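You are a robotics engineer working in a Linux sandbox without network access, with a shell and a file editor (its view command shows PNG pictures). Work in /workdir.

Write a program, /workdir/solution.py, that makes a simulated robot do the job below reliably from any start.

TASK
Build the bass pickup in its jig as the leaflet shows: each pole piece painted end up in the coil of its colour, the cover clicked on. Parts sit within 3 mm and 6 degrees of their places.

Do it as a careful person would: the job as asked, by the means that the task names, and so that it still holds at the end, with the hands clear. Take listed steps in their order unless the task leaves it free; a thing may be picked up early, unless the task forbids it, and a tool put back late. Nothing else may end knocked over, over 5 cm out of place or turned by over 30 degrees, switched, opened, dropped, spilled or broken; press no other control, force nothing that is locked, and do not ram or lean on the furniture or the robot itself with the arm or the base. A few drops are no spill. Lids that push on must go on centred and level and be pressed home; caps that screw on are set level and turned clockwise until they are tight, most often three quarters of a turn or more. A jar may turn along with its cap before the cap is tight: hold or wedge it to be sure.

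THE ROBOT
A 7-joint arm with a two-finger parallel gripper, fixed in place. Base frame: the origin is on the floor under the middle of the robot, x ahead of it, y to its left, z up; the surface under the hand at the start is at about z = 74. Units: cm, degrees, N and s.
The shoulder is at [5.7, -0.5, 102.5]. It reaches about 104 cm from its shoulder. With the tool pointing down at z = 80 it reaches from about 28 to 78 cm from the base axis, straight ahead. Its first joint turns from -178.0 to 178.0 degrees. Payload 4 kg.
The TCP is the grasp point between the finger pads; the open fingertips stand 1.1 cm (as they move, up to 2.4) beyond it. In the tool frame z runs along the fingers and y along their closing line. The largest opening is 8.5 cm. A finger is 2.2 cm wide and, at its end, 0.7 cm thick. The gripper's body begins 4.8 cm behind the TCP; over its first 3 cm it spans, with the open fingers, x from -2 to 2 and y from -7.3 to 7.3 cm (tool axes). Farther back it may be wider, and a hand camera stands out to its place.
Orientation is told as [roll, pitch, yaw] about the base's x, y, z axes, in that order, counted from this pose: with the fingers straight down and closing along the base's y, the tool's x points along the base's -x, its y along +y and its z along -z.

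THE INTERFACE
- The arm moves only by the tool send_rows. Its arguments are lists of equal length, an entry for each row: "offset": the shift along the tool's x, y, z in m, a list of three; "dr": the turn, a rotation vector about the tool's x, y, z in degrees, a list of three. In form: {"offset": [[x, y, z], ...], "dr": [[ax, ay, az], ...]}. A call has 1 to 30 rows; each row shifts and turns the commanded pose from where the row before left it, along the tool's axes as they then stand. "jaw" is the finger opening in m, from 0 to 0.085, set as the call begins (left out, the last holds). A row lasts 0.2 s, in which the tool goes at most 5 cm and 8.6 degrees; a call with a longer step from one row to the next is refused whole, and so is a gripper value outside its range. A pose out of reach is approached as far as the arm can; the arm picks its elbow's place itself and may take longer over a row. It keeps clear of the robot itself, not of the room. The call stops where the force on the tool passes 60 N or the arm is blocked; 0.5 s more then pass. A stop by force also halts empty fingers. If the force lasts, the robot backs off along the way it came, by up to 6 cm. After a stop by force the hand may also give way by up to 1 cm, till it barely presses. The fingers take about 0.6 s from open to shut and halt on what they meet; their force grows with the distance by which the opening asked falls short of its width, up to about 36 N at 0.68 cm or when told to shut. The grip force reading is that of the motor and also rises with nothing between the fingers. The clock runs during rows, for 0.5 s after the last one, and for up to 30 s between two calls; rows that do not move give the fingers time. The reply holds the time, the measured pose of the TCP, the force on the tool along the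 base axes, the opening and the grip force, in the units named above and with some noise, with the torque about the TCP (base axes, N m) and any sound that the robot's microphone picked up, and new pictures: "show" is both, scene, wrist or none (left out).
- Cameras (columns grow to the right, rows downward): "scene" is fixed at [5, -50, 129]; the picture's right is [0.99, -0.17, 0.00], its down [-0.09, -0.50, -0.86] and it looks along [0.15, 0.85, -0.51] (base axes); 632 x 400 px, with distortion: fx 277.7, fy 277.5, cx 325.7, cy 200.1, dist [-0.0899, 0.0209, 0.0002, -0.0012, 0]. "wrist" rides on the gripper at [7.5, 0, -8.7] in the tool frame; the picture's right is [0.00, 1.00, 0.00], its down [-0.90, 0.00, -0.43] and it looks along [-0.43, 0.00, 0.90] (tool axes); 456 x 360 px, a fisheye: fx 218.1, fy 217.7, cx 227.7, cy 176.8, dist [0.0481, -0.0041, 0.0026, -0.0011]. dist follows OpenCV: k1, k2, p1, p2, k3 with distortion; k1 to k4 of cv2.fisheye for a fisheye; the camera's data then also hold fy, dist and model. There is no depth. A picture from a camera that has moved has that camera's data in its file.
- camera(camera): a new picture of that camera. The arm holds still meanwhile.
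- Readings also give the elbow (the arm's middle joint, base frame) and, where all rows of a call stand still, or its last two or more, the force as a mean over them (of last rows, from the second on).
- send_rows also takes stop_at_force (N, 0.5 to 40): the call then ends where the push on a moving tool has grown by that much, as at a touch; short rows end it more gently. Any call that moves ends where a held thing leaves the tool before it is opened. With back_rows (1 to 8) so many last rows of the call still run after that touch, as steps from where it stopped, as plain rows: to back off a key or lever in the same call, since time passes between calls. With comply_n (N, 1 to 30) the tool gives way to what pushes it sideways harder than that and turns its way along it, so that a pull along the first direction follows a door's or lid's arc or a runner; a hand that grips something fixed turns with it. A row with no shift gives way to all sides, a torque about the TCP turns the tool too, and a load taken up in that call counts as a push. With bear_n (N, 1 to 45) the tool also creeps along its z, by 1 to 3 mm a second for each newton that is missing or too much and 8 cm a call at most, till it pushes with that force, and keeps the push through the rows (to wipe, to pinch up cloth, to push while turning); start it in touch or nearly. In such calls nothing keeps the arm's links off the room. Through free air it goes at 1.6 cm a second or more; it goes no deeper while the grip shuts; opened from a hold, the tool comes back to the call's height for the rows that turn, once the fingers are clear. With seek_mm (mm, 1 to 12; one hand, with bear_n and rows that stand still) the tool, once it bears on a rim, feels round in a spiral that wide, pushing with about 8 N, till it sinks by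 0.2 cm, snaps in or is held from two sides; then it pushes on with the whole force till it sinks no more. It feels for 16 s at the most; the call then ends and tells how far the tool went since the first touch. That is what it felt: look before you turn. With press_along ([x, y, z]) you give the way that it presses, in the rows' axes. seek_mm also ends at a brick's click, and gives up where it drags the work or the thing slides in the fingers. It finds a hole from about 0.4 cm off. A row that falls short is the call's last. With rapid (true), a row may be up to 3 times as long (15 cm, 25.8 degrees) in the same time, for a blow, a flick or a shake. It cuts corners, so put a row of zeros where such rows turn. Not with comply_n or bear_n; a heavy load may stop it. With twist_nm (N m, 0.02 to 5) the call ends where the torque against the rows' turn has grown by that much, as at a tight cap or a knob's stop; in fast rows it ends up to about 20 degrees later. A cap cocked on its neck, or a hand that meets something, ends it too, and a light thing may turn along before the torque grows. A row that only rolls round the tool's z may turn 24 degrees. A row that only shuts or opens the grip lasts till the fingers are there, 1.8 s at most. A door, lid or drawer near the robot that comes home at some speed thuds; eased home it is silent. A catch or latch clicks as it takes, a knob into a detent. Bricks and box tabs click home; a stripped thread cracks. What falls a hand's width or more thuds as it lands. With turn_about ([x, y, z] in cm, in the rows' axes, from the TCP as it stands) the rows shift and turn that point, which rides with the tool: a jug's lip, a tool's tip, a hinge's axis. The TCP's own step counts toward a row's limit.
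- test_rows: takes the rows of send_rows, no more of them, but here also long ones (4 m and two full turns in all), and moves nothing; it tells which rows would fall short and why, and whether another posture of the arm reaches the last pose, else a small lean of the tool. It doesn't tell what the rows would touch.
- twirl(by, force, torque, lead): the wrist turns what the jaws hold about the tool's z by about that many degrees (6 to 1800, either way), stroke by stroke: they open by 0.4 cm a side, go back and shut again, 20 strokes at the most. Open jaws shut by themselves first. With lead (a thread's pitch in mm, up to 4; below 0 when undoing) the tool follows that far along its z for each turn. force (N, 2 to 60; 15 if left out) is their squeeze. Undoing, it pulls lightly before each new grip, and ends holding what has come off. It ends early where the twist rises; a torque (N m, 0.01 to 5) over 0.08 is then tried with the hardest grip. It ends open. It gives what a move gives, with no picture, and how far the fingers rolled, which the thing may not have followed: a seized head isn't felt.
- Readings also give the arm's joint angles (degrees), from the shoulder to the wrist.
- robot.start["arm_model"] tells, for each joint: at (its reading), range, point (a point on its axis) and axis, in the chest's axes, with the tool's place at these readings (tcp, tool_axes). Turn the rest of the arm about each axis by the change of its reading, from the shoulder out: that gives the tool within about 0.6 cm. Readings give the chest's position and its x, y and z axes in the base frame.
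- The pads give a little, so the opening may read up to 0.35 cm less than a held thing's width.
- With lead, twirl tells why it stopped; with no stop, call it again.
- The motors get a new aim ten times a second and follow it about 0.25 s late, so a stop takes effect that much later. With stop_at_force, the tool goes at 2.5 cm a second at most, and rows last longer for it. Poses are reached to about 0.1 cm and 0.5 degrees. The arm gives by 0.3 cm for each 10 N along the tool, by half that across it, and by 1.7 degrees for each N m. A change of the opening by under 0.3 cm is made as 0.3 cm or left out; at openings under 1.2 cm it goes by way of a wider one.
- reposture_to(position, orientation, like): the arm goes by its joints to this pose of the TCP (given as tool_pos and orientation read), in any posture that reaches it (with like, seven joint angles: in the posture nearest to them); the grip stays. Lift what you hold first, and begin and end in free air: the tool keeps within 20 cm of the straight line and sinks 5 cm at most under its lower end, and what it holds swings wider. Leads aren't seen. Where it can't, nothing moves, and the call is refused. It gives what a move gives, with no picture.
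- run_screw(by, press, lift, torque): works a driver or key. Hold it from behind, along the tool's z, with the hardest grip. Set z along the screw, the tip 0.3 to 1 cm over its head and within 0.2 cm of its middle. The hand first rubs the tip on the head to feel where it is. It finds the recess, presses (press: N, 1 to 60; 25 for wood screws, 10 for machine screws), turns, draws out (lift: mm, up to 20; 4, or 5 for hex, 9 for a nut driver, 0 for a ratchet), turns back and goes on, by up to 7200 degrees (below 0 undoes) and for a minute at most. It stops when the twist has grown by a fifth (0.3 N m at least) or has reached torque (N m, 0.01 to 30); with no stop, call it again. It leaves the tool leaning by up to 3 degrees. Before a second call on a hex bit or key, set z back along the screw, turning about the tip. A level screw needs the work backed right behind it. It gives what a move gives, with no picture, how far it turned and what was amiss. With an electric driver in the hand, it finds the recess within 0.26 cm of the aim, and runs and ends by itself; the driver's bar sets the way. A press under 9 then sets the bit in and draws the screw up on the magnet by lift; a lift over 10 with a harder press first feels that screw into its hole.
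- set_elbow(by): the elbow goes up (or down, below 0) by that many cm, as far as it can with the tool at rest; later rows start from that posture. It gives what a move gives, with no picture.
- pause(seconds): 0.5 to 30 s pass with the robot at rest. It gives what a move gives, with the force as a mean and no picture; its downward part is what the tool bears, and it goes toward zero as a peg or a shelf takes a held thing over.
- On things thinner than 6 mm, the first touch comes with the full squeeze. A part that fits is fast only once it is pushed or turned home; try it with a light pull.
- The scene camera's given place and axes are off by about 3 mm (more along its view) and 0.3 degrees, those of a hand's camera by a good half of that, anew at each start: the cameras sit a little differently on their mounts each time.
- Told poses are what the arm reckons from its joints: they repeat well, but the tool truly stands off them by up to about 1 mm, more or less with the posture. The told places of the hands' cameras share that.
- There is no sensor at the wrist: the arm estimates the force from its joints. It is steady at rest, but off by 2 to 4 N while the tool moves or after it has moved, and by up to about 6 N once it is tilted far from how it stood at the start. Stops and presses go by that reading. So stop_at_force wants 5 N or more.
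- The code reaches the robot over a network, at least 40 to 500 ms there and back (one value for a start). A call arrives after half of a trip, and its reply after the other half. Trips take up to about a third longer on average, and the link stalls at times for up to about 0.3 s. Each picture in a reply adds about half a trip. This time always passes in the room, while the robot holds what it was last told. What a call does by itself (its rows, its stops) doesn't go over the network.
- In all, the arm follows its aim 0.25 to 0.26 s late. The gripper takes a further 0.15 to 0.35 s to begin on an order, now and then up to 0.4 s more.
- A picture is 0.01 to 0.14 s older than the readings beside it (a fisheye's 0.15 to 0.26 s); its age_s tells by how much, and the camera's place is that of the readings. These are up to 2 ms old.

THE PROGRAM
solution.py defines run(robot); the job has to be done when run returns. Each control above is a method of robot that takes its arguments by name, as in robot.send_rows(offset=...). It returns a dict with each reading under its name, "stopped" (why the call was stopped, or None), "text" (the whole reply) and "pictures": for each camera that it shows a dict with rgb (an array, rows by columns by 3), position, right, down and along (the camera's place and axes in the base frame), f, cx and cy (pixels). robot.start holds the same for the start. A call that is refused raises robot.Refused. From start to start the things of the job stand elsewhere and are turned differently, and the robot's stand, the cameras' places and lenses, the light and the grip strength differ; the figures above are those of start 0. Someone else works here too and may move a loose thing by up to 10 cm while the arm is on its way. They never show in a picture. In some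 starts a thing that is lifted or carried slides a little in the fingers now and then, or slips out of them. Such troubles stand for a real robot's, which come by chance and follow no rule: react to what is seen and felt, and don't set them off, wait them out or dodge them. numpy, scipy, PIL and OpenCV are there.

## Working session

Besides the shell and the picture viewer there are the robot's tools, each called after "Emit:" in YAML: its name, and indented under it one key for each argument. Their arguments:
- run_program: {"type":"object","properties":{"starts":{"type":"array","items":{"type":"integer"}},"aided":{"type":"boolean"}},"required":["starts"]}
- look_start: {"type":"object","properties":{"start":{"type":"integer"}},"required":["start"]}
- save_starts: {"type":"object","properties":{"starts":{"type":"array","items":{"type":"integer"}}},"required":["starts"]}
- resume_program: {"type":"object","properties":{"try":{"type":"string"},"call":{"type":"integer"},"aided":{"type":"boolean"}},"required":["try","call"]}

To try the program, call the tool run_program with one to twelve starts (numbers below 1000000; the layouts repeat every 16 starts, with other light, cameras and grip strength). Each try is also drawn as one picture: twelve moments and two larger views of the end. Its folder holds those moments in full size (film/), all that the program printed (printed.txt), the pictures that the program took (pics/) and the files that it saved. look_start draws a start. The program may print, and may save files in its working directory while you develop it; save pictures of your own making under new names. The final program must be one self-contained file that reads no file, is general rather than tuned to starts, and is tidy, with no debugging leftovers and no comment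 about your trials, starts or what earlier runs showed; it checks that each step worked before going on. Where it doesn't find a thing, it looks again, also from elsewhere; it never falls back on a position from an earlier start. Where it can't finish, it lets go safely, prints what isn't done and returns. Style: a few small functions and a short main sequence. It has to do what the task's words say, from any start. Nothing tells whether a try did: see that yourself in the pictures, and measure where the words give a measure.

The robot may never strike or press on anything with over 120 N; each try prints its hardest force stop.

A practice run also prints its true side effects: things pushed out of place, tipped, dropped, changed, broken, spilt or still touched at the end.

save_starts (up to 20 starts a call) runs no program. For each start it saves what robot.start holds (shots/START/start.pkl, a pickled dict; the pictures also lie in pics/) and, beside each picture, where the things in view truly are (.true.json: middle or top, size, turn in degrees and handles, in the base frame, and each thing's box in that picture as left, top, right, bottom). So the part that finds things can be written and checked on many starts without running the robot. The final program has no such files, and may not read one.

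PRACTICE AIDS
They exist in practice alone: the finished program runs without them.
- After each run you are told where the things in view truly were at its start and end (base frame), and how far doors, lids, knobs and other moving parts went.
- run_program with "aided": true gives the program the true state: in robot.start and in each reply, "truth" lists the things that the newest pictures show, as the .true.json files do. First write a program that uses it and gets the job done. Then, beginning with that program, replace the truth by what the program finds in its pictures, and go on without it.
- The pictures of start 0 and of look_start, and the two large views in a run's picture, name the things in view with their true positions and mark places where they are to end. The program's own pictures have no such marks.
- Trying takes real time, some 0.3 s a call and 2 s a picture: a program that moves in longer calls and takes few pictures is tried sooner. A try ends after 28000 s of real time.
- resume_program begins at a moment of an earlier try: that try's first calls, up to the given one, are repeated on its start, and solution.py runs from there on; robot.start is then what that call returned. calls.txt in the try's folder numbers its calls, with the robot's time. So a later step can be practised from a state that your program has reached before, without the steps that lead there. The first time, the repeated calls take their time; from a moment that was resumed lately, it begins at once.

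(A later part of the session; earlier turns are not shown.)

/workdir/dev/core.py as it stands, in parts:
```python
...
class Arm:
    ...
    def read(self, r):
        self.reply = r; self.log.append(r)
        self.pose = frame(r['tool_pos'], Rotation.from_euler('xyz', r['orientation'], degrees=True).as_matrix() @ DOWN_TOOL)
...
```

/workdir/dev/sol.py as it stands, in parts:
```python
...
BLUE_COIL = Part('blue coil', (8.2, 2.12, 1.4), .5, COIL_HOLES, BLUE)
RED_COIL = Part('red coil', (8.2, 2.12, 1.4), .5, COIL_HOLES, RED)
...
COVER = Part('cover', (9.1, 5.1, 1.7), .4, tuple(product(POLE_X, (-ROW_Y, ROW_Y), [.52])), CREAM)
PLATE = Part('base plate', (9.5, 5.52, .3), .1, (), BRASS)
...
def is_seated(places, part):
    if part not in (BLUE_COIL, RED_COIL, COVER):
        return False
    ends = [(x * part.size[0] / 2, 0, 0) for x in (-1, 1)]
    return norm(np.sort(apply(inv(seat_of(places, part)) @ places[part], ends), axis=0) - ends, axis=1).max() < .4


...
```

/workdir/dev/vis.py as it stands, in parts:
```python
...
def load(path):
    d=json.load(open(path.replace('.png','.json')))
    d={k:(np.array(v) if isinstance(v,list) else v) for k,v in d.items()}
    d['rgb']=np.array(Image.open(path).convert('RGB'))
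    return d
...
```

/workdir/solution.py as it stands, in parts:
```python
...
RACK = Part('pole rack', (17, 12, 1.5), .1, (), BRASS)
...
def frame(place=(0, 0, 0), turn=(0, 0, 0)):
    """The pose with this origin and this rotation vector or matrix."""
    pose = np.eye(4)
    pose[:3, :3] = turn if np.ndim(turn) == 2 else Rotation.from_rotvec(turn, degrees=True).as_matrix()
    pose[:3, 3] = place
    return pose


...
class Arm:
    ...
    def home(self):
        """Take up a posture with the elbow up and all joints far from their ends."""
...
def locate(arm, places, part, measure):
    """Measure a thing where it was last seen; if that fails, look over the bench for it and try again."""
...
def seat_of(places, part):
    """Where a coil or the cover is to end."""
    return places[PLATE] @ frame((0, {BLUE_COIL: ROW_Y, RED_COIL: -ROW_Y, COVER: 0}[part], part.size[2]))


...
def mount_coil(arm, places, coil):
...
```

View /tmp/a.png

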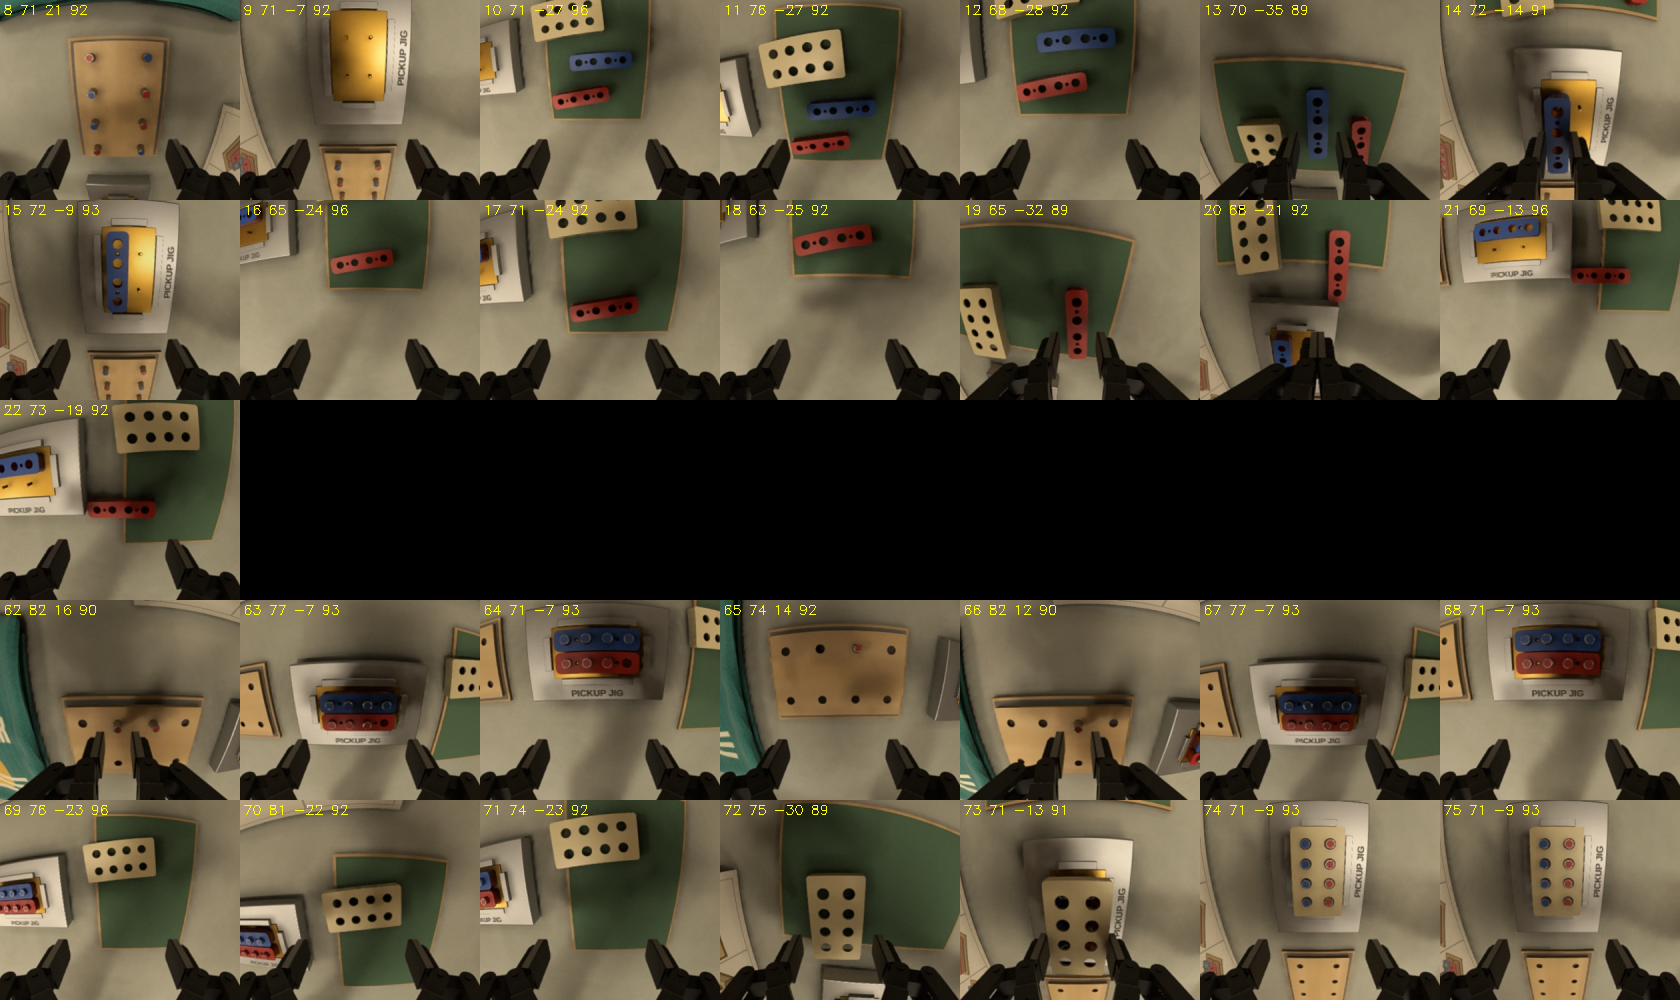

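View /tmp/b.png

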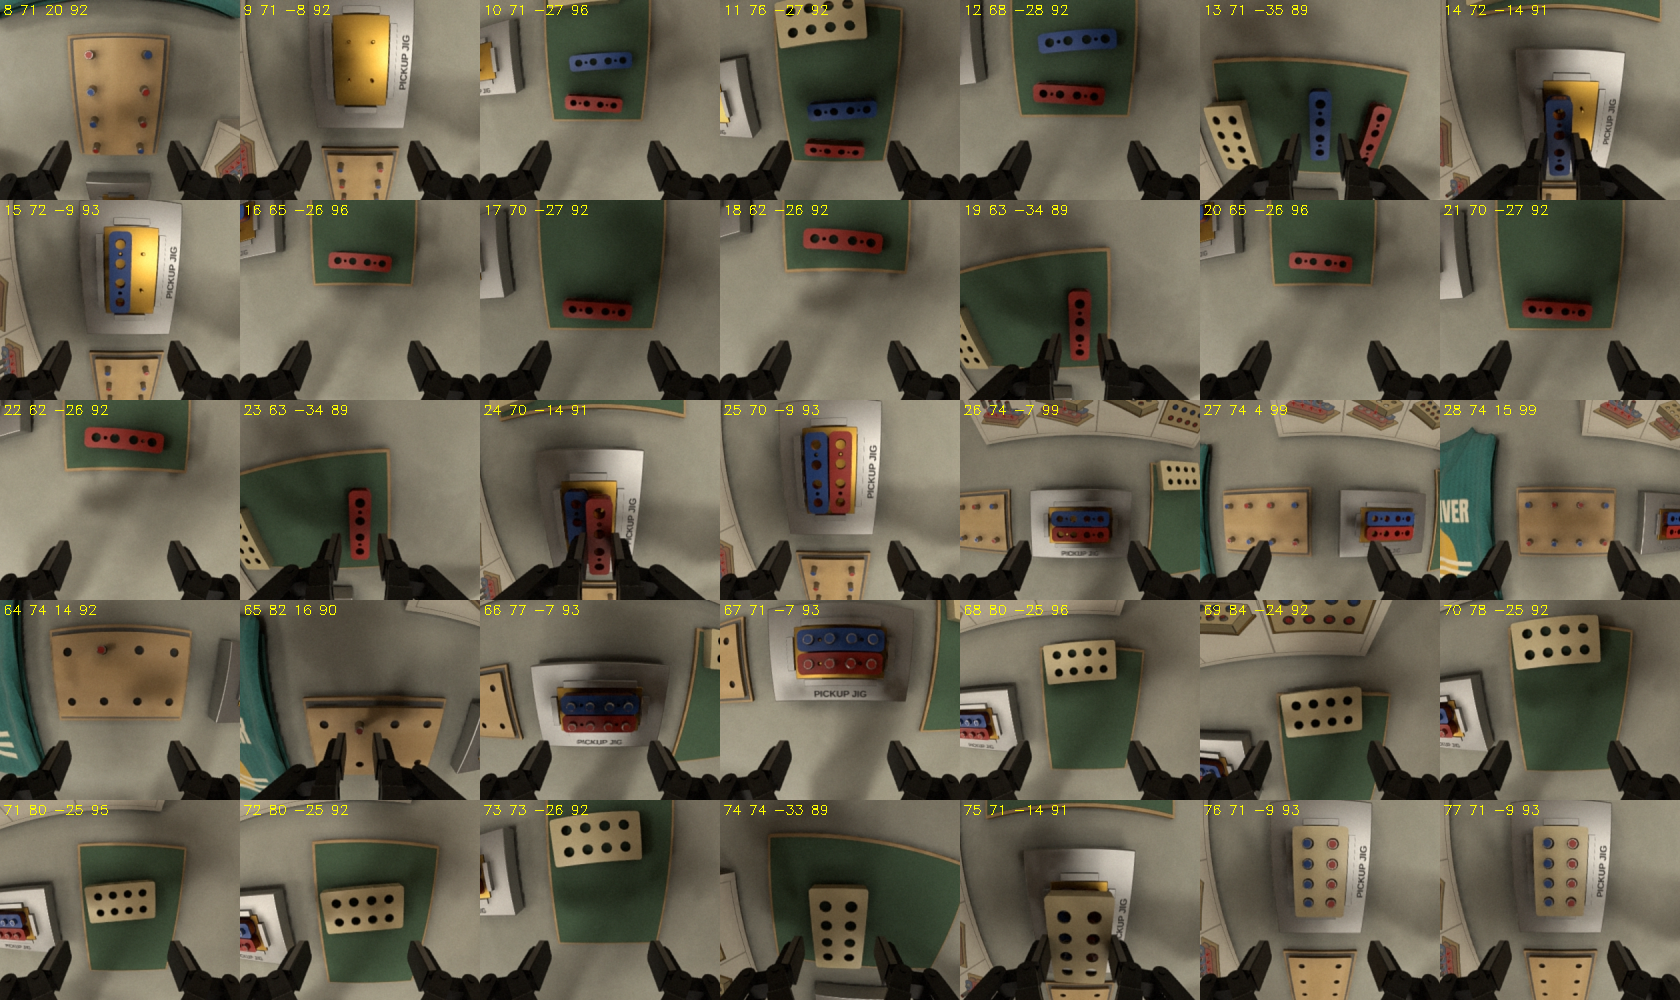

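View /tmp/c.png

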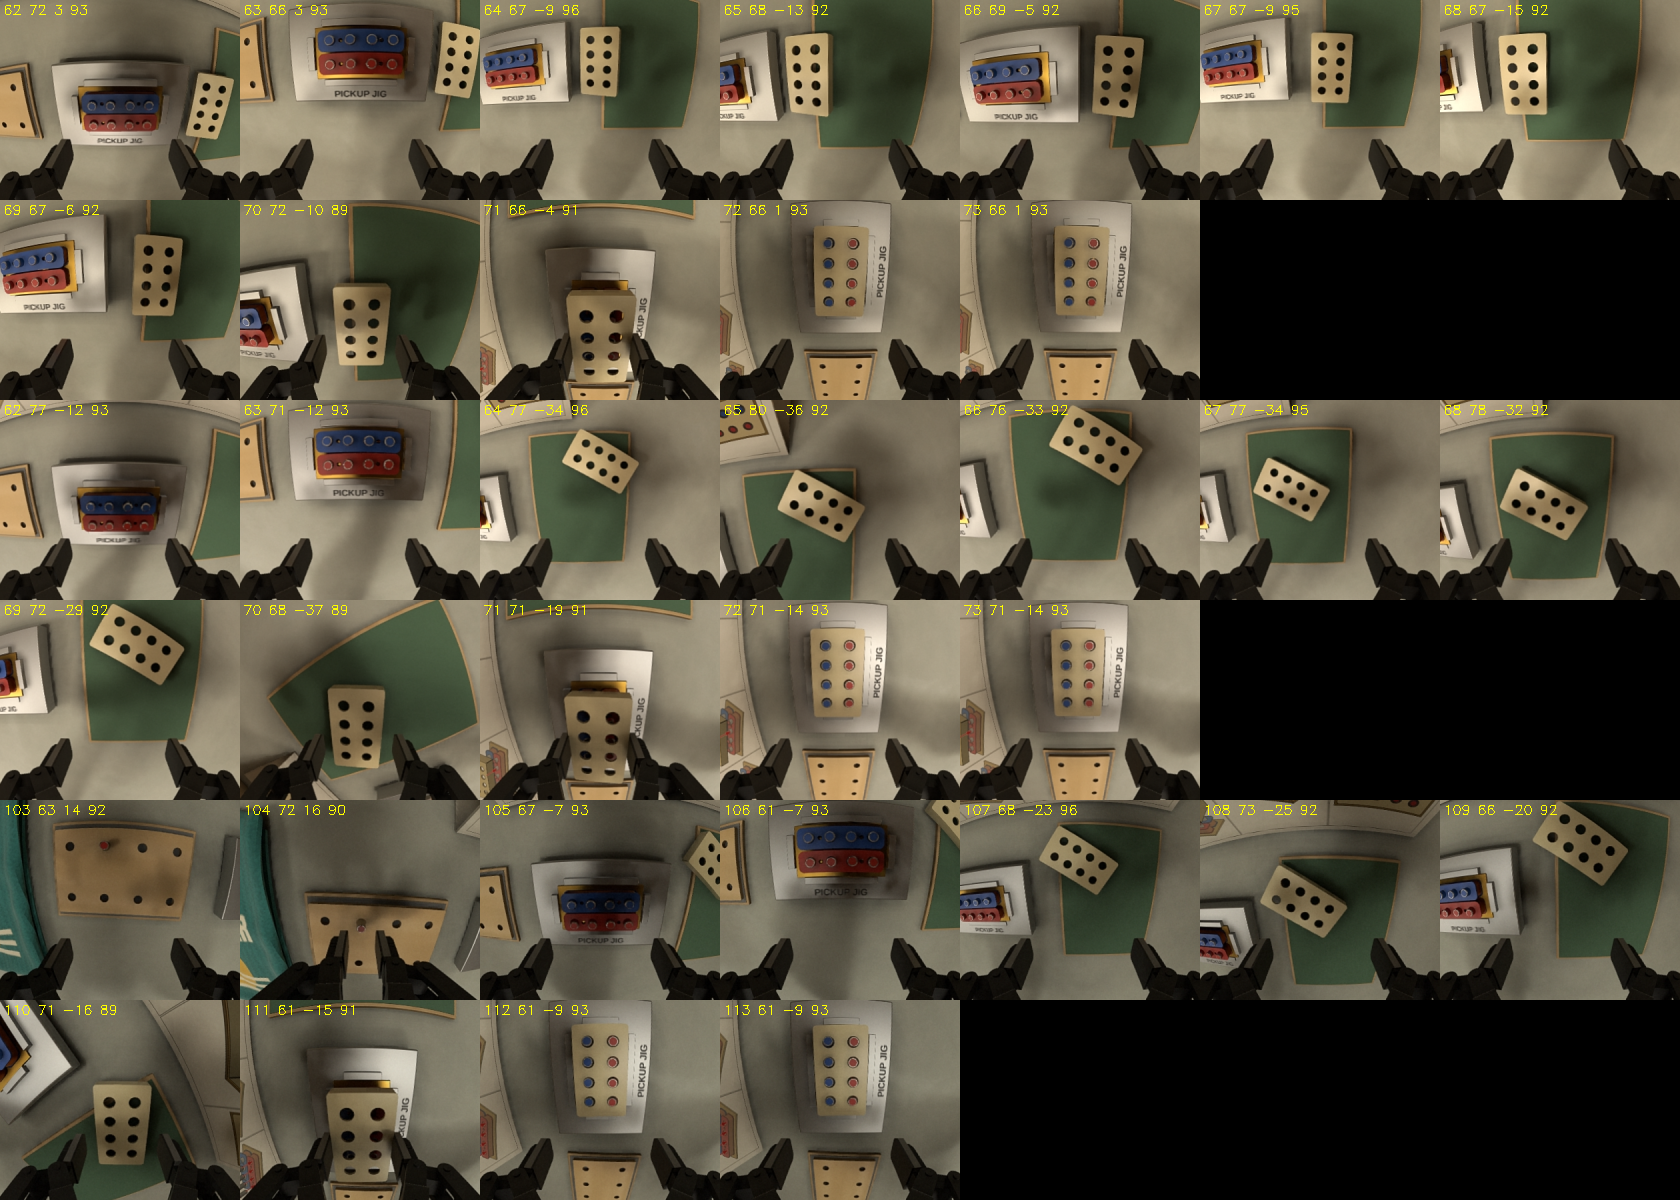

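```bash
cd /workdir; cat runs/051_start2000/pics/019_wrist.json 2>/dev/null || ls runs/051_start2000/pics | head; ls dev; cat mk; cat > /tmp/gz.py <<'E'
import glob, json, numpy as np
rows=[]
for d in sorted(glob.glob('runs/04[0178]_*')+glob.glob('runs/05[12]_*')):
    ps=sorted(glob.glob(d+'/pics/*_wrist.json'))
    if not ps: continue
    out=[]
    for i,p in enumerate(ps[:62]):
        j=json.load(open(p))
        P=np.array(j['position']); r,dn,al=(np.array(j[k]) for k in ('right','down','along'))
        z=-.43*dn+.9*al; z/=np.linalg.norm(z); x=np.cross(r,z)
        tcp=P-7.5*x+8.7*z
        if tcp[2]<80.6 and abs(r[0])>.7 and i<30: out.append((i,round(tcp[2],2),round(float(np.degrees(np.arccos(-z[2]))),1)))
    print(d,len(ps),out)
E
python /tmp/gz.py
```

```text
000_scene.json
000_scene.png
000_wrist.json
000_wrist.png
004_wrist.json
004_wrist.png
005_wrist.json
005_wrist.png
006_wrist.json
006_wrist.png
__pycache__
allshow.py
base.py
brief.py
c1.py
cal.pkl
cal2.pkl
calev.py
calev2.py
calev3.py
calev4.py
calset.py
cdrop.py
cfar.py
core.py
cov.py
d1.py
d2.py
d3.py
d4.py
d5.py
drops.py
dropset.py
e1.py
e2.py
e3.py
ed.py
ends.py
endview.py
ev.py
fp
fpev.py
fpset.py
held.pkl
heldev.py
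heldev2.py
heldev3.py
heldev4.py
heldset.py
judge.py
misses.py
mont.py
nat.py
off.py
p1.py
p2.py
replay.py
s1.py
seq.py
showlog.py
slides.py
sol.py
sol_v1.py
sol_v2.py
sol_v3.py
sol_v4.py
sol_v5.py
sol_v6.py
sol_v7.py
sol_v8.py
t1.py
t10.py
t11.py
t12.py
t13.py
t2.py
t3.py
t4.py
t5.py
t6.py
t7.py
t8.py
t9.py
trace.py
vis.py
xdrag.py
#!/bin/bash
cd /workdir; (cat dev/sol.py dev/trace.py; echo "_INJECT = dict($1); _CAP = dict(${2:-pole=4, coil=3, cover=2})") > solution.py; python3 -m py_compile solution.py; rm -rf __pycache__
runs/040_start208 104 [(13, np.float64(80.59), 1.1)]
runs/040_start209 71 []
runs/040_start210 74 []
runs/040_start211 71 [(13, np.float64(80.51), 0.8), (19, np.float64(80.59), 0.2)]
runs/040_start212 72 []
runs/040_start213 71 [(13, np.float64(80.56), 0.9)]
runs/040_start214 74 [(13, np.float64(80.27), 0.1), (19, np.float64(80.52), 0.3)]
runs/040_start215 72 []
runs/041_start216 71 []
runs/041_start217 79 []
runs/041_start218 71 []
runs/041_start219 71 [(19, np.float64(80.55), 0.8)]
runs/041_start220 84 [(13, np.float64(80.6), 0.9), (19, np.float64(80.57), 0.5), (24, np.float64(79.92), 0.7), (29, np.float64(79.95), 2.1)]
runs/041_start221 71 []
runs/041_start222 71 [(13, np.float64(80.44), 0.3), (19, np.float64(80.52), 0.5)]
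runs/041_start223 71 [(19, np.float64(80.5), 0.8)]
runs/047_start1004 74 [(13, np.float64(80.5), 1.0)]
runs/047_start1005 71 [(13, np.float64(80.52), 1.4)]
runs/047_start1006 71 []
runs/047_start1007 71 []
runs/047_start1008 68 []
runs/047_start1009 71 []
runs/047_start1010 74 []
runs/047_start1011 71 []
runs/048_start1012 71 []
runs/048_start1013 71 [(13, np.float64(80.59), 0.2), (19, np.float64(80.54), 0.4)]
runs/048_start1014 74 [(13, np.float64(80.5), 0.3)]
runs/048_start1015 75 [(13, np.float64(80.54), 1.3), (17, np.float64(80.48), 1.0), (23, np.float64(80.51), 0.6)]
runs/048_start1016 71 [(13, np.float64(80.55), 0.2)]
runs/048_start1017 71 []
runs/048_start1018 72 []
runs/048_start1019 71 [(13, np.float64(80.56), 1.2)]
runs/051_start2000 76 [(19, np.float64(80.51), 0.2), (24, np.float64(80.41), 9.5)]
runs/051_start2001 71 []
runs/051_start2002 74 []
runs/051_start2003 71 []
runs/051_start2004 71 []
runs/051_start2005 116 [(13, np.float64(80.59), 0.9)]
runs/051_start2006 74 [(13, np.float64(80.52), 0.3)]
runs/051_start2007 71 [(19, np.float64(80.58), 0.9)]
runs/052_start2008 71 []
runs/052_start2009 71 []
runs/052_start2010 71 []
runs/052_start2011 114 [(13, np.float64(80.51), 0.5), (19, np.float64(80.54), 1.0)]
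runs/052_start2012 78 [(13, np.float64(80.54), 1.3), (19, np.float64(80.59), 0.3)]
runs/052_start2013 71 []
runs/052_start2014 71 [(13, np.float64(80.51), 0.7)]
runs/052_start2015 71 [(13, np.float64(80.52), 0.9), (19, np.float64(80.52), 0.7)]
```

```bash
cd /workdir; sed -i 's/80.6 and/81.3 and/; s/round(tcp\[2\],2)/round(float(tcp[2]),2)/; s/i<30/i<34/' /tmp/gz.py; python /tmp/gz.py; cat dev/nat.py | head -40; cat dev/slides.py | head -40; cat dev/drops.py | head -30; cat dev/trace.py
```

```text
runs/040_start208 104 [(13, 80.59, 1.1), (19, 80.66, 0.3)]
runs/040_start209 71 []
runs/040_start210 74 []
runs/040_start211 71 [(13, 80.51, 0.8), (19, 80.59, 0.2)]
runs/040_start212 72 [(19, 80.71, 0.7)]
runs/040_start213 71 [(13, 80.56, 0.9), (19, 80.62, 0.6)]
runs/040_start214 74 [(13, 80.27, 0.1), (19, 80.52, 0.3)]
runs/040_start215 72 [(13, 80.61, 0.4), (19, 80.61, 0.7)]
runs/041_start216 71 [(13, 80.62, 1.0), (19, 80.68, 0.8)]
runs/041_start217 79 []
runs/041_start218 71 []
runs/041_start219 71 [(13, 80.76, 0.5), (19, 80.55, 0.8)]
runs/041_start220 84 [(13, 80.6, 0.9), (19, 80.57, 0.5), (24, 79.92, 0.7), (29, 79.95, 2.1)]
runs/041_start221 71 [(13, 80.63, 0.5)]
runs/041_start222 71 [(13, 80.44, 0.3), (19, 80.52, 0.5)]
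runs/041_start223 71 [(13, 80.64, 0.8), (19, 80.5, 0.8)]
runs/047_start1004 74 [(13, 80.5, 1.0), (19, 80.64, 0.3)]
runs/047_start1005 71 [(13, 80.52, 1.4)]
runs/047_start1006 71 [(13, 80.63, 0.6), (19, 80.68, 1.1)]
runs/047_start1007 71 [(13, 80.62, 0.5), (19, 80.69, 1.0)]
runs/047_start1008 68 [(13, 80.88, 0.9), (17, 80.94, 1.1), (22, 80.8, 1.4), (26, 80.89, 0.4), (33, 80.7, 0.4)]
runs/047_start1009 71 []
runs/047_start1010 74 []
runs/047_start1011 71 [(13, 80.63, 0.4), (19, 80.74, 0.8)]
runs/048_start1012 71 [(19, 80.6, 0.4)]
runs/048_start1013 71 [(13, 80.59, 0.2), (19, 80.54, 0.4)]
runs/048_start1014 74 [(13, 80.5, 0.3), (19, 80.63, 0.5)]
runs/048_start1015 75 [(13, 80.54, 1.3), (17, 80.48, 1.0), (23, 80.51, 0.6)]
runs/048_start1016 71 [(13, 80.55, 0.2), (19, 80.71, 0.5)]
runs/048_start1017 71 []
runs/048_start1018 72 []
runs/048_start1019 71 [(13, 80.56, 1.2), (19, 80.67, 0.6)]
runs/051_start2000 76 [(13, 80.61, 0.5), (19, 80.51, 0.2), (24, 80.41, 9.5)]
runs/051_start2001 71 []
runs/051_start2002 74 []
runs/051_start2003 71 [(13, 80.62, 0.4), (19, 80.67, 0.6)]
runs/051_start2004 71 [(19, 80.64, 0.6)]
runs/051_start2005 116 [(13, 80.59, 0.9), (24, 80.68, 0.7)]
runs/051_start2006 74 [(13, 80.52, 0.3), (19, 80.82, 0.4)]
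runs/051_start2007 71 [(13, 80.62, 1.0), (19, 80.58, 0.9)]
runs/052_start2008 71 [(13, 80.61, 0.5), (19, 80.67, 0.4)]
runs/052_start2009 71 []
runs/052_start2010 71 []
runs/052_start2011 114 [(13, 80.51, 0.5), (19, 80.54, 1.0)]
runs/052_start2012 78 [(13, 80.54, 1.3), (19, 80.59, 0.3), (23, 80.69, 0.4)]
runs/052_start2013 71 [(13, 80.66, 0.4)]
runs/052_start2014 71 [(13, 80.51, 0.7), (19, 80.67, 0.5)]
runs/052_start2015 71 [(13, 80.52, 0.9), (19, 80.52, 0.7)]
import pickle,glob,sys,numpy as np,re
for d in sorted(glob.glob('/workdir/runs/'+sys.argv[1]+'_start*')):
    try: L=pickle.load(open(d+'/log.pkl','rb'))
    except: continue
    for i,r in enumerate(L):
        if r.get('stopped') and 'left the tool' in r['stopped'] and not r['tag'].startswith(('press','jaws')):
            print(d.split('/')[-1],i,r['tag'][:28],r['stopped'][11:17],'w',L[i-1]['width'],'from',L[i-1]['tool_pos'],'at',r['tool_pos'])
import sys,pickle,glob,numpy as np
from sol import *
for run in sorted(sum((glob.glob('/workdir/runs/'+a+'*') for a in sys.argv[1:]),[])):
    L=pickle.load(open(run+'/log.pkl','rb')); out=[]; first=None
    for i,r in enumerate(L):
        if 'tool_pos' not in r: continue
        w=r['width']; kind='pole p' if .7<w<1.2 else 'p coil' if 1.8<w<2.3 else 'cover' if 4.7<w<5.3 else None
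        if not kind or r['finger_force']<10: first=None; continue
        T=tool_pose(r)
        c=[(norm(apply(inv(T),t['centre'])-(0,0,2.5)),t) for t in r['truth'] if kind in t['name']]
        if not c: continue
        d,t=min(c,key=lambda x:x[0])
        if d>3: continue
        p=apply(inv(T),t['centre'])
        if first is None: first=(p,t['tilt']); continue
        if norm(p-first[0])>.22 or abs(t['tilt']-first[1])>4:
            out.append((i,kind,r['tag'][:12],(p-first[0]).round(2).tolist(),first[1],t['tilt'])); first=(p,t['tilt'])
    print(run[-11:],*out,sep='\n   ')


def run(robot):
    arm, places = Arm(robot), {}
    rng = np.random.default_rng(int(abs(robot.start['joint angles'][6]) * 10) + 5)
    overview(arm, places, SURVEYS[0])
    locate(arm, places, RACK, measure_rack)
    locate(arm, places, PLATE, measure_plate)
    for coil in (BLUE_COIL, RED_COIL):
        mount_coil(arm, places, coil)
    pickle.dump((arm.white, arm.mount, {p.name: T for p, T in places.items()}), open('state.pkl', 'wb'))
    drop_view(arm, places)
    for k, (coil, x) in enumerate(product((BLUE_COIL, RED_COIL), POLE_X)):
        try:
            if k in (0, 1):
                set_pole(arm, places, coil, x)
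                continue
            held = pick_pole(arm, places, coil)
            if held is None:
                continue
            seat = seat_of(places, coil) @ frame((x, 0, .7))
            goal = raised(frame(seat[:3, 3]), 2.7) @ inv(held)
            arm.move(raised(arm.aim, CLEAR - arm.aim[2, 3]))
            f = rng.uniform(0., .85)
            arm.move(frame(f * (goal - arm.aim)[:3, 3]) @ arm.aim)
            arm.move(goal, jaw=.03)
            drop_view(arm, places)
        except Unfinished as e:
            print(e)
def drop_view(arm, places):


# ---- development trace ----
import pickle as _pk, sys as _sys, time as _time
_LOG = []; _OUT = open('trace.txt', 'w')
def _p(*a): print(*a, file=_OUT); _OUT.flush()
def _d(T):
    return '(%.2f %.2f %.2f yaw %.1f tilt %.1f)' % (*T[:3, 3], np.degrees(np.arctan2(T[1, 0], T[0, 0])), np.degrees(np.arccos(min(abs(T[2, 2]), 1))))
def _s(x):
    if isinstance(x, Part): return x.name
    if isinstance(x, np.ndarray): return _d(x) if x.shape == (4, 4) else str(np.round(x, 2).tolist())
    if isinstance(x, tuple): return ' '.join(_s(v) for v in x)
    if isinstance(x, (float, np.floating)): return '%.2f' % x
    return str(x) if isinstance(x, (bool, np.bool_, int, str, type(None))) else ''
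def _wrap(name):
    f = globals().get(name)
    if f is None: return
    def g(*a, **k):
        r = f(*a, **k)
        _p('   ', name, ' '.join(x.name for x in a if isinstance(x, Part)), '->', _s(r))
        return r
    globals()[name] = g
for _n in 'fit drag right_coil measure_coil best_grip close_on pick_loose insert carry_in inspect pick_pole measure_rack fit_pole measure_pole stand_up search'.split(): _wrap(_n)
class _Spy:
    def __init__(self, robot): self._r = robot; self.start = robot.start; self.Refused = robot.Refused; _LOG.append(robot.start)
    def __getattr__(self, n):
        f = getattr(self._r, n)
        def g(**k):
            fr = _sys._getframe(1); names = []
            while fr and fr.f_code.co_name != 'run':
                if fr.f_code.co_name not in ('move', 'g', 'travel', '<listcomp>', '<genexpr>'): names.append(fr.f_code.co_name)
                fr = fr.f_back
            w = _LOG[-1].get('width', 9); kind = 'pole' if .7 < w < 1.2 else 'coil' if 1.8 < w < 2.3 else 'cover' if 4.7 < w < 5.3 else None
            far = n == 'send_rows' and norm(np.sum(k['offset'], 0)) > .07 and _LOG[-1].get('finger_force', 0) > 10 and {'set_pole', 'carry_in'} & set(names)
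            if far and _CAP.get(kind, 0) > 0 and _RNG.random() < _INJECT.get(kind, 0):
                _CAP[kind] -= 1
                moving = int((norm(k['offset'], axis=1) > 1e-6).sum()); cut = _RNG.uniform(0, .85) * moving
                if _INJECT.get('edge'):
                    T = tool_pose(_LOG[-1]); ys = [T[1, 3]]
                    for o, d in zip(k['offset'][:moving], k['dr']): T = T @ frame(np.multiply(o, 100), d); ys.append(T[1, 3])
                    if ys[-1] - ys[0] > 11: cut = np.interp(ys[-1] - _RNG.uniform(5.5, 10.5), ys, range(len(ys)))
                i = int(cut); fr = cut - i
                O, D = np.array(k['offset']), np.array(k['dr'])
                f(offset=np.r_[O[:i], O[i:i + 1] * fr].tolist(), dr=np.r_[D[:i], D[i:i + 1] * fr].tolist())
                f(offset=np.r_[O[i:i + 1] * (1 - fr), O[i + 1:i + 5]].tolist(), dr=np.r_[D[i:i + 1] * (1 - fr), D[i + 1:i + 5]].tolist(), jaw=min(w / 100 + .02, .085))
                r = f(offset=[[0, 0, 0]] * 4, dr=[[0, 0, 0]] * 4, jaw=0, **({'show': k['show']} if 'show' in k else {}))
                r['stopped'] = 'injected drop'
            elif (n == 'send_rows' and kind and _LOG[-1].get('finger_force', 0) > 10 and _LOG[-1].get('tag', '').startswith('jaws<close_on<pick')
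                  and {'set_pole', 'carry_in'} & set(names) and _CAP.get(kind, 0) > 0 and _RNG.random() < _INJECT.get('lift' + kind, 0)):
                _CAP[kind] -= 1
                f(offset=[[0, 0, -_RNG.uniform(.005, .016)]] * 3, dr=[[0, 0, 0]] * 3)
                f(offset=[[*_RNG.normal(0, .002, 2), 0]], dr=[[*np.clip(_RNG.normal(0, 2, 2), -5, 5), 0]])
                f(offset=[[0, 0, 0]] * 3, dr=[[0, 0, 0]] * 3, jaw=min(w / 100 + .005, .085))
                f(offset=[[0, 0, -.01]] * 2, dr=[[0, 0, 0]] * 2)
                r = f(offset=[[0, 0, 0]] * 4, dr=[[0, 0, 0]] * 4, jaw=0)
                r['stopped'] = 'injected drop'
            else:
                r = f(**k)
            r['tag'] = '<'.join(names[:3]); _LOG.append(r)
            if 'tool_pos' in r:
                extra = [l[:110] for l in r['text'].split('\n') if l.split(':')[0] not in ('time', 'tool_pos', 'orientation', 'ft_force', 'mean force', 'moment', 'width', 'finger_force', 'joint angles', 'elbow', "joints allow a turn about the tool's z of", 'chest position', 'chest axes')]
                _p(len(_LOG) - 1, r['tag'], 'P' * bool(r.get('pictures')), r['tool_pos'], r['orientation'], 'F', r['ft_force'], 'w', r['width'], 't', r['time'], *extra)
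            return r
        return g
_run = run
def run(robot):
    global _RNG
    _RNG = np.random.default_rng(int(robot.start['pictures']['wrist']['rgb'].sum()) if 'wrist' in robot.start.get('pictures', {}) else 1)
    try: _run(_Spy(robot))
    finally:
        _pk.dump(_LOG, open('log.pkl', 'wb'))
        ev = [(i, r['tag'].split('<')[0], str(r['stopped']).split(': ')[-1][:28]) for i, r in enumerate(_LOG) if r.get('stopped') and not (r['tag'].startswith(('insert', 'press')) and 'left' not in r['stopped'])]
        print('seeks', sum('since the first touch' in r.get('text', '') for r in _LOG), 'sounds', [(i, v) for i, r in enumerate(_LOG) for k, v in r.items() if k == 'heard'], ev, 'cpu %.0f' % _time.process_time())
_fill = fill_coil
def fill_coil(*a):
    return [] if _INJECT.get('skip') else _fill(*a)
_rack = measure_rack
def measure_rack(arm, places, part):
    r = _rack(arm, places, part)
    arm.mount = arm.mount @ frame((0, -_INJECT.get('height', 0) * .43, -_INJECT.get('height', 0) * .9))
    return r
```

```bash
cd /workdir; ls runs/051_start2005/pics/*_wrist.png | sed -n '26p;31,33p;43,44p;48,49p;53p' ; sed -n 60,125p runs/051_start2005/calls.txt | tr '\n' ';'; ./mk "skip=1"; head -c 300 solution.py
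```

```text
runs/051_start2005/pics/069_wrist.png
runs/051_start2005/pics/085_wrist.png
runs/051_start2005/pics/089_wrist.png
runs/051_start2005/pics/090_wrist.png
runs/051_start2005/pics/103_wrist.png
runs/051_start2005/pics/105_wrist.png
runs/051_start2005/pics/110_wrist.png
runs/051_start2005/pics/112_wrist.png
runs/051_start2005/pics/125_wrist.png
60 147.7 s send_rows;61 149.6 s send_rows;62 150.8 s send_rows;63 151.7 s send_rows;64 152.5 s send_rows;65 153.2 s send_rows;66 155.1 s send_rows;67 156.4 s send_rows;68 160.0 s send_rows;69 162.6 s send_rows;70 165.7 s send_rows;71 167.3 s send_rows;72 171.5 s send_rows;73 174.1 s send_rows;74 177.8 s send_rows;75 181.4 s send_rows;76 184.1 s send_rows;77 187.5 s send_rows;78 189.2 s send_rows;79 195.6 s send_rows;80 197.2 s send_rows;81 200.8 s send_rows;82 203.7 s send_rows;83 207.3 s send_rows;84 208.8 s send_rows;85 215.7 s send_rows;86 220.1 s send_rows;87 222.9 s send_rows;88 226.3 s send_rows;89 227.9 s send_rows;90 241.9 s send_rows;91 243.8 s send_rows;92 248.3 s send_rows;93 253.2 s send_rows;94 254.4 s send_rows;95 255.3 s send_rows;96 256.5 s send_rows;97 258.8 s send_rows;98 260.1 s send_rows;99 261.0 s send_rows;100 262.3 s send_rows;101 263.5 s send_rows;102 289.1 s send_rows;103 290.4 s send_rows;104 292.4 s send_rows;105 297.1 s send_rows;106 299.6 s send_rows;107 300.8 s send_rows;108 301.6 s send_rows;109 303.1 s send_rows;110 305.5 s send_rows;111 306.7 s send_rows;112 307.7 s send_rows;113 308.7 s send_rows;114 310.0 s send_rows;115 312.7 s send_rows;116 316.0 s send_rows;117 317.9 s send_rows;118 320.6 s send_rows;119 322.5 s send_rows;120 323.7 s send_rows;121 324.6 s send_rows;122 325.8 s send_rows;123 327.1 s send_rows;124 328.8 s send_rows;125 331.4 s send_rows;"""Build a bass pickup in its jig: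 two coils, eight pole pieces, the cover.

Lengths are in cm and angles in degrees. A pose is a 4 x 4 matrix. A part's frame lies in the
middle of its top face, with x along the part and z up.
"""
from collections import namedtuple
from itertools import islice, prod
```

Emit:
resume_program:
  try: "051_start2005"
  call: 85
  aided: true

```text
start 2005: the program crashed; ended at 259 s after 13 calls; force stops 0; side effects: none; picture: runs/053_start2005/film.png
truly, at the start (base frame, cm): red pickup coil middle [63.5, -16.5, 75.5], turned -94.0 degrees; blue pickup coil middle [69.5, -17.5, 75.5], turned -86.0 degrees; pickup cover middle [77.0, -17.0, 75.6], turned -95.0 degrees; pickup base plate middle [71.0, 3.0, 77.2], turned -90.0 degrees; pole rack middle [71.5, 24.8, 74.7], turned -96.0 degrees; pickup jig middle [71.0, 3.0, 75.6], turned -90.0 degrees
truly, at the end (base frame, cm): red pickup coil middle [67.6, 2.5, 77.9], turned -84.0 degrees; red tipped pole piece middle [69.1, 31.1, 75.8], turned -96.0 degrees; red tipped pole piece middle [67.9, 19.1, 75.8], turned -96.0 degrees; red tipped pole piece middle [74.7, 26.5, 75.8], turned -96.0 degrees; red tipped pole piece middle [74.3, 22.5, 75.8], turned -96.0 degrees; blue pickup coil middle [72.2, 3.0, 77.6], turned -90.0 degrees; blue tipped pole piece middle [68.7, 27.1, 75.8], turned -96.0 degrees; blue tipped pole piece middle [68.3, 23.1, 75.8], turned -96.0 degrees; blue tipped pole piece middle [75.1, 30.5, 75.8], turned -96.0 degrees; blue tipped pole piece middle [73.9, 18.5, 75.8], turned -96.0 degrees; pickup cover middle [77.0, -17.0, 75.6], turned -95.0 degrees; coil board middle [71.0, -17.0, 74.4], turned -90.0 degrees; pickup base plate middle [71.0, 3.0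, 77.2], turned -90.0 degrees; pickup jig middle [71.0, 3.0, 75.6], turned -90.0 degrees
seeks 0 sounds [] [] cpu 3
Traceback (most recent call last):
  File "solution.py", line 1054, in run
    try: _run(_Spy(robot))
         ~~~~^^^^^^^^^^^^^
  File "solution.py", line 979, in run
    build(arm)
    ~~~~~^^^^^
  File "solution.py", line 966, in build
    locate(arm, places, PLATE, measure_plate)
    ~~~~~~^^^^^^^^^^^^^^^^^^^^^^^^^^^^^^^^^^^
  File "solution.py", line 482, in locate
    overview(arm, places, spots, part)
    ~~~~~~~~^^^^^^^^^^^^^^^^^^^^^^^^^^
  File "solution.py", line 469, in overview
    if part in places and (part is PLATE or is_seated(places, part)):
                                            ~~~~~~~~~^^^^^^^^^^^^^^
  File "solution.py", line 578, in is_seated
    return norm(np.sort(apply(inv(seat_of(places, part)) @ places[part], ends), axis=0) - ends, axis=1).max() < .4
                                  ~~~~~~~^^^^^^^^^^^^^^
  File "solution.py", line 564, in seat_of
    return places[PLATE] @ frame((0, {BLUE_COIL: ROW_Y, RED_COIL: -ROW_Y, COVER: 0}[part], part.size[2]))
           ~~~~~~^^^^^^^
KeyError: Part(name='base plate', size=(9.5, 5.52, 0.3), corner=0.1, holes=(), tone=(0.5, 0.5, -1), border=0)
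```

```bash
cd /workdir; python - <<'E'
s=open('dev/sol.py').read()
old="""    if part not in (BLUE_COIL, RED_COIL, COVER):
        return False
"""
new="""    if part not in (BLUE_COIL, RED_COIL, COVER) or PLATE not in places:
        return False
"""
assert s.count(old)==1
open('dev/sol.py','w').write(s.replace(old,new))
E
./mk "skip=1"
```

```text
(no output)
```

Emit:
run_program:
  starts: [2005]
  aided: true

```text
start 2005: the program ran to its end; ended at 190 s after 85 calls; force stops 0; side effects: none; picture: runs/054_start2005/film.png
truly, at the start (base frame, cm): red pickup coil middle [63.5, -16.5, 75.5], turned -94.0 degrees; blue pickup coil middle [69.5, -17.5, 75.5], turned -86.0 degrees; pickup cover middle [77.0, -17.0, 75.6], turned -95.0 degrees; pickup base plate middle [71.0, 3.0, 77.2], turned -90.0 degrees; pole rack middle [71.5, 24.8, 74.7], turned -96.0 degrees; pickup jig middle [71.0, 3.0, 75.6], turned -90.0 degrees
truly, at the end (base frame, cm): red pickup coil middle [69.9, 3.0, 77.6], turned -90.0 degrees; red tipped pole piece middle [69.1, 31.1, 75.8], turned -96.0 degrees; red tipped pole piece middle [67.9, 19.1, 75.8], turned -96.0 degrees; red tipped pole piece middle [74.7, 26.5, 75.8], turned -96.0 degrees; red tipped pole piece middle [74.3, 22.5, 75.8], turned -96.0 degrees; blue pickup coil middle [72.2, 3.0, 77.6], turned -90.0 degrees; blue tipped pole piece middle [68.7, 27.1, 75.8], turned -96.0 degrees; blue tipped pole piece middle [68.3, 23.1, 75.8], turned -96.0 degrees; blue tipped pole piece middle [75.1, 30.5, 75.8], turned -96.0 degrees; blue tipped pole piece middle [73.9, 18.5, 75.8], turned -96.0 degrees; pickup cover middle [71.0, 3.0, 77.8], turned -89.0 degrees; pickup base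 plate middle [71.0, 3.0, 77.2], turned -90.0 degrees; pickup jig middle [71.0, 3.0, 75.6], turned -90.0 degrees; pole rack middle [71.5, 24.8, 74.7], turned -96.0 degrees; pickup leaflet middle [94.7, 0.3, 87.3], turned -87.0 degrees; coil board middle [71.0, -17.0, 74.4], turned -90.0 degrees
seeks 1 sounds [(81, 'snap')] [(82, 'press_cover', 'the held thing left the tool')] cpu 15
```

```bash
cd /workdir; ./mk "skip=1"; cat >> solution.py <<'E'
def build(arm):
    places = {}
    arm.home()
    locate(arm, places, RACK, measure_rack)
    places[PLATE] = frame((71, 3, 76.9), (0, 0, -90))
    places[BLUE_COIL] = seat_of(places, BLUE_COIL)
    places[RED_COIL] = seat_of(places, RED_COIL)
    mount_coil(arm, places, RED_COIL)
E
```

```text
(no output)
```

Emit:
resume_program:
  try: "051_start2005"
  call: 85
  aided: true

```text
start 2005: the program ran to its end; ended at 454 s after 90 calls; force stops 0; side effects: none; picture: runs/055_start2005/film.png
truly, at the start (base frame, cm): red pickup coil middle [63.5, -16.5, 75.5], turned -94.0 degrees; blue pickup coil middle [69.5, -17.5, 75.5], turned -86.0 degrees; pickup cover middle [77.0, -17.0, 75.6], turned -95.0 degrees; pickup base plate middle [71.0, 3.0, 77.2], turned -90.0 degrees; pole rack middle [71.5, 24.8, 74.7], turned -96.0 degrees; pickup jig middle [71.0, 3.0, 75.6], turned -90.0 degrees
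truly, at the end (base frame, cm): red pickup coil middle [69.9, 3.0, 77.6], turned -90.0 degrees; red tipped pole piece middle [69.1, 31.1, 75.8], turned -96.0 degrees; red tipped pole piece middle [67.9, 19.1, 75.8], turned -96.0 degrees; red tipped pole piece middle [74.7, 26.5, 75.8], turned -96.0 degrees; red tipped pole piece middle [74.3, 22.5, 75.8], turned -96.0 degrees; blue pickup coil middle [72.2, 3.0, 77.6], turned -90.0 degrees; blue tipped pole piece middle [68.7, 27.1, 75.8], turned -96.0 degrees; blue tipped pole piece middle [68.3, 23.1, 75.8], turned -96.0 degrees; blue tipped pole piece middle [75.1, 30.5, 75.8], turned -96.0 degrees; blue tipped pole piece middle [73.9, 18.5, 75.8], turned -96.0 degrees; pickup cover middle [77.0, -17.0, 75.6], turned -95.0 degrees; pickup base plate middle [71.0, 3.0, 77.2], turned -90.0 degrees; pickup jig middle [71.0, 3.0, 75.6], turned -90.0 degrees; pole rack middle [71.5, 24.8, 74.7], turned -96.0 degrees; pickup leaflet middle [94.7, 0.3, 87.3], turned -87.0 degrees; coil board middle [71.0, -17.0, 74.4], turned -90.0 degrees
seeks 0 sounds [] [(36, 'drag', 'the force on the tool change')] cpu 54
```

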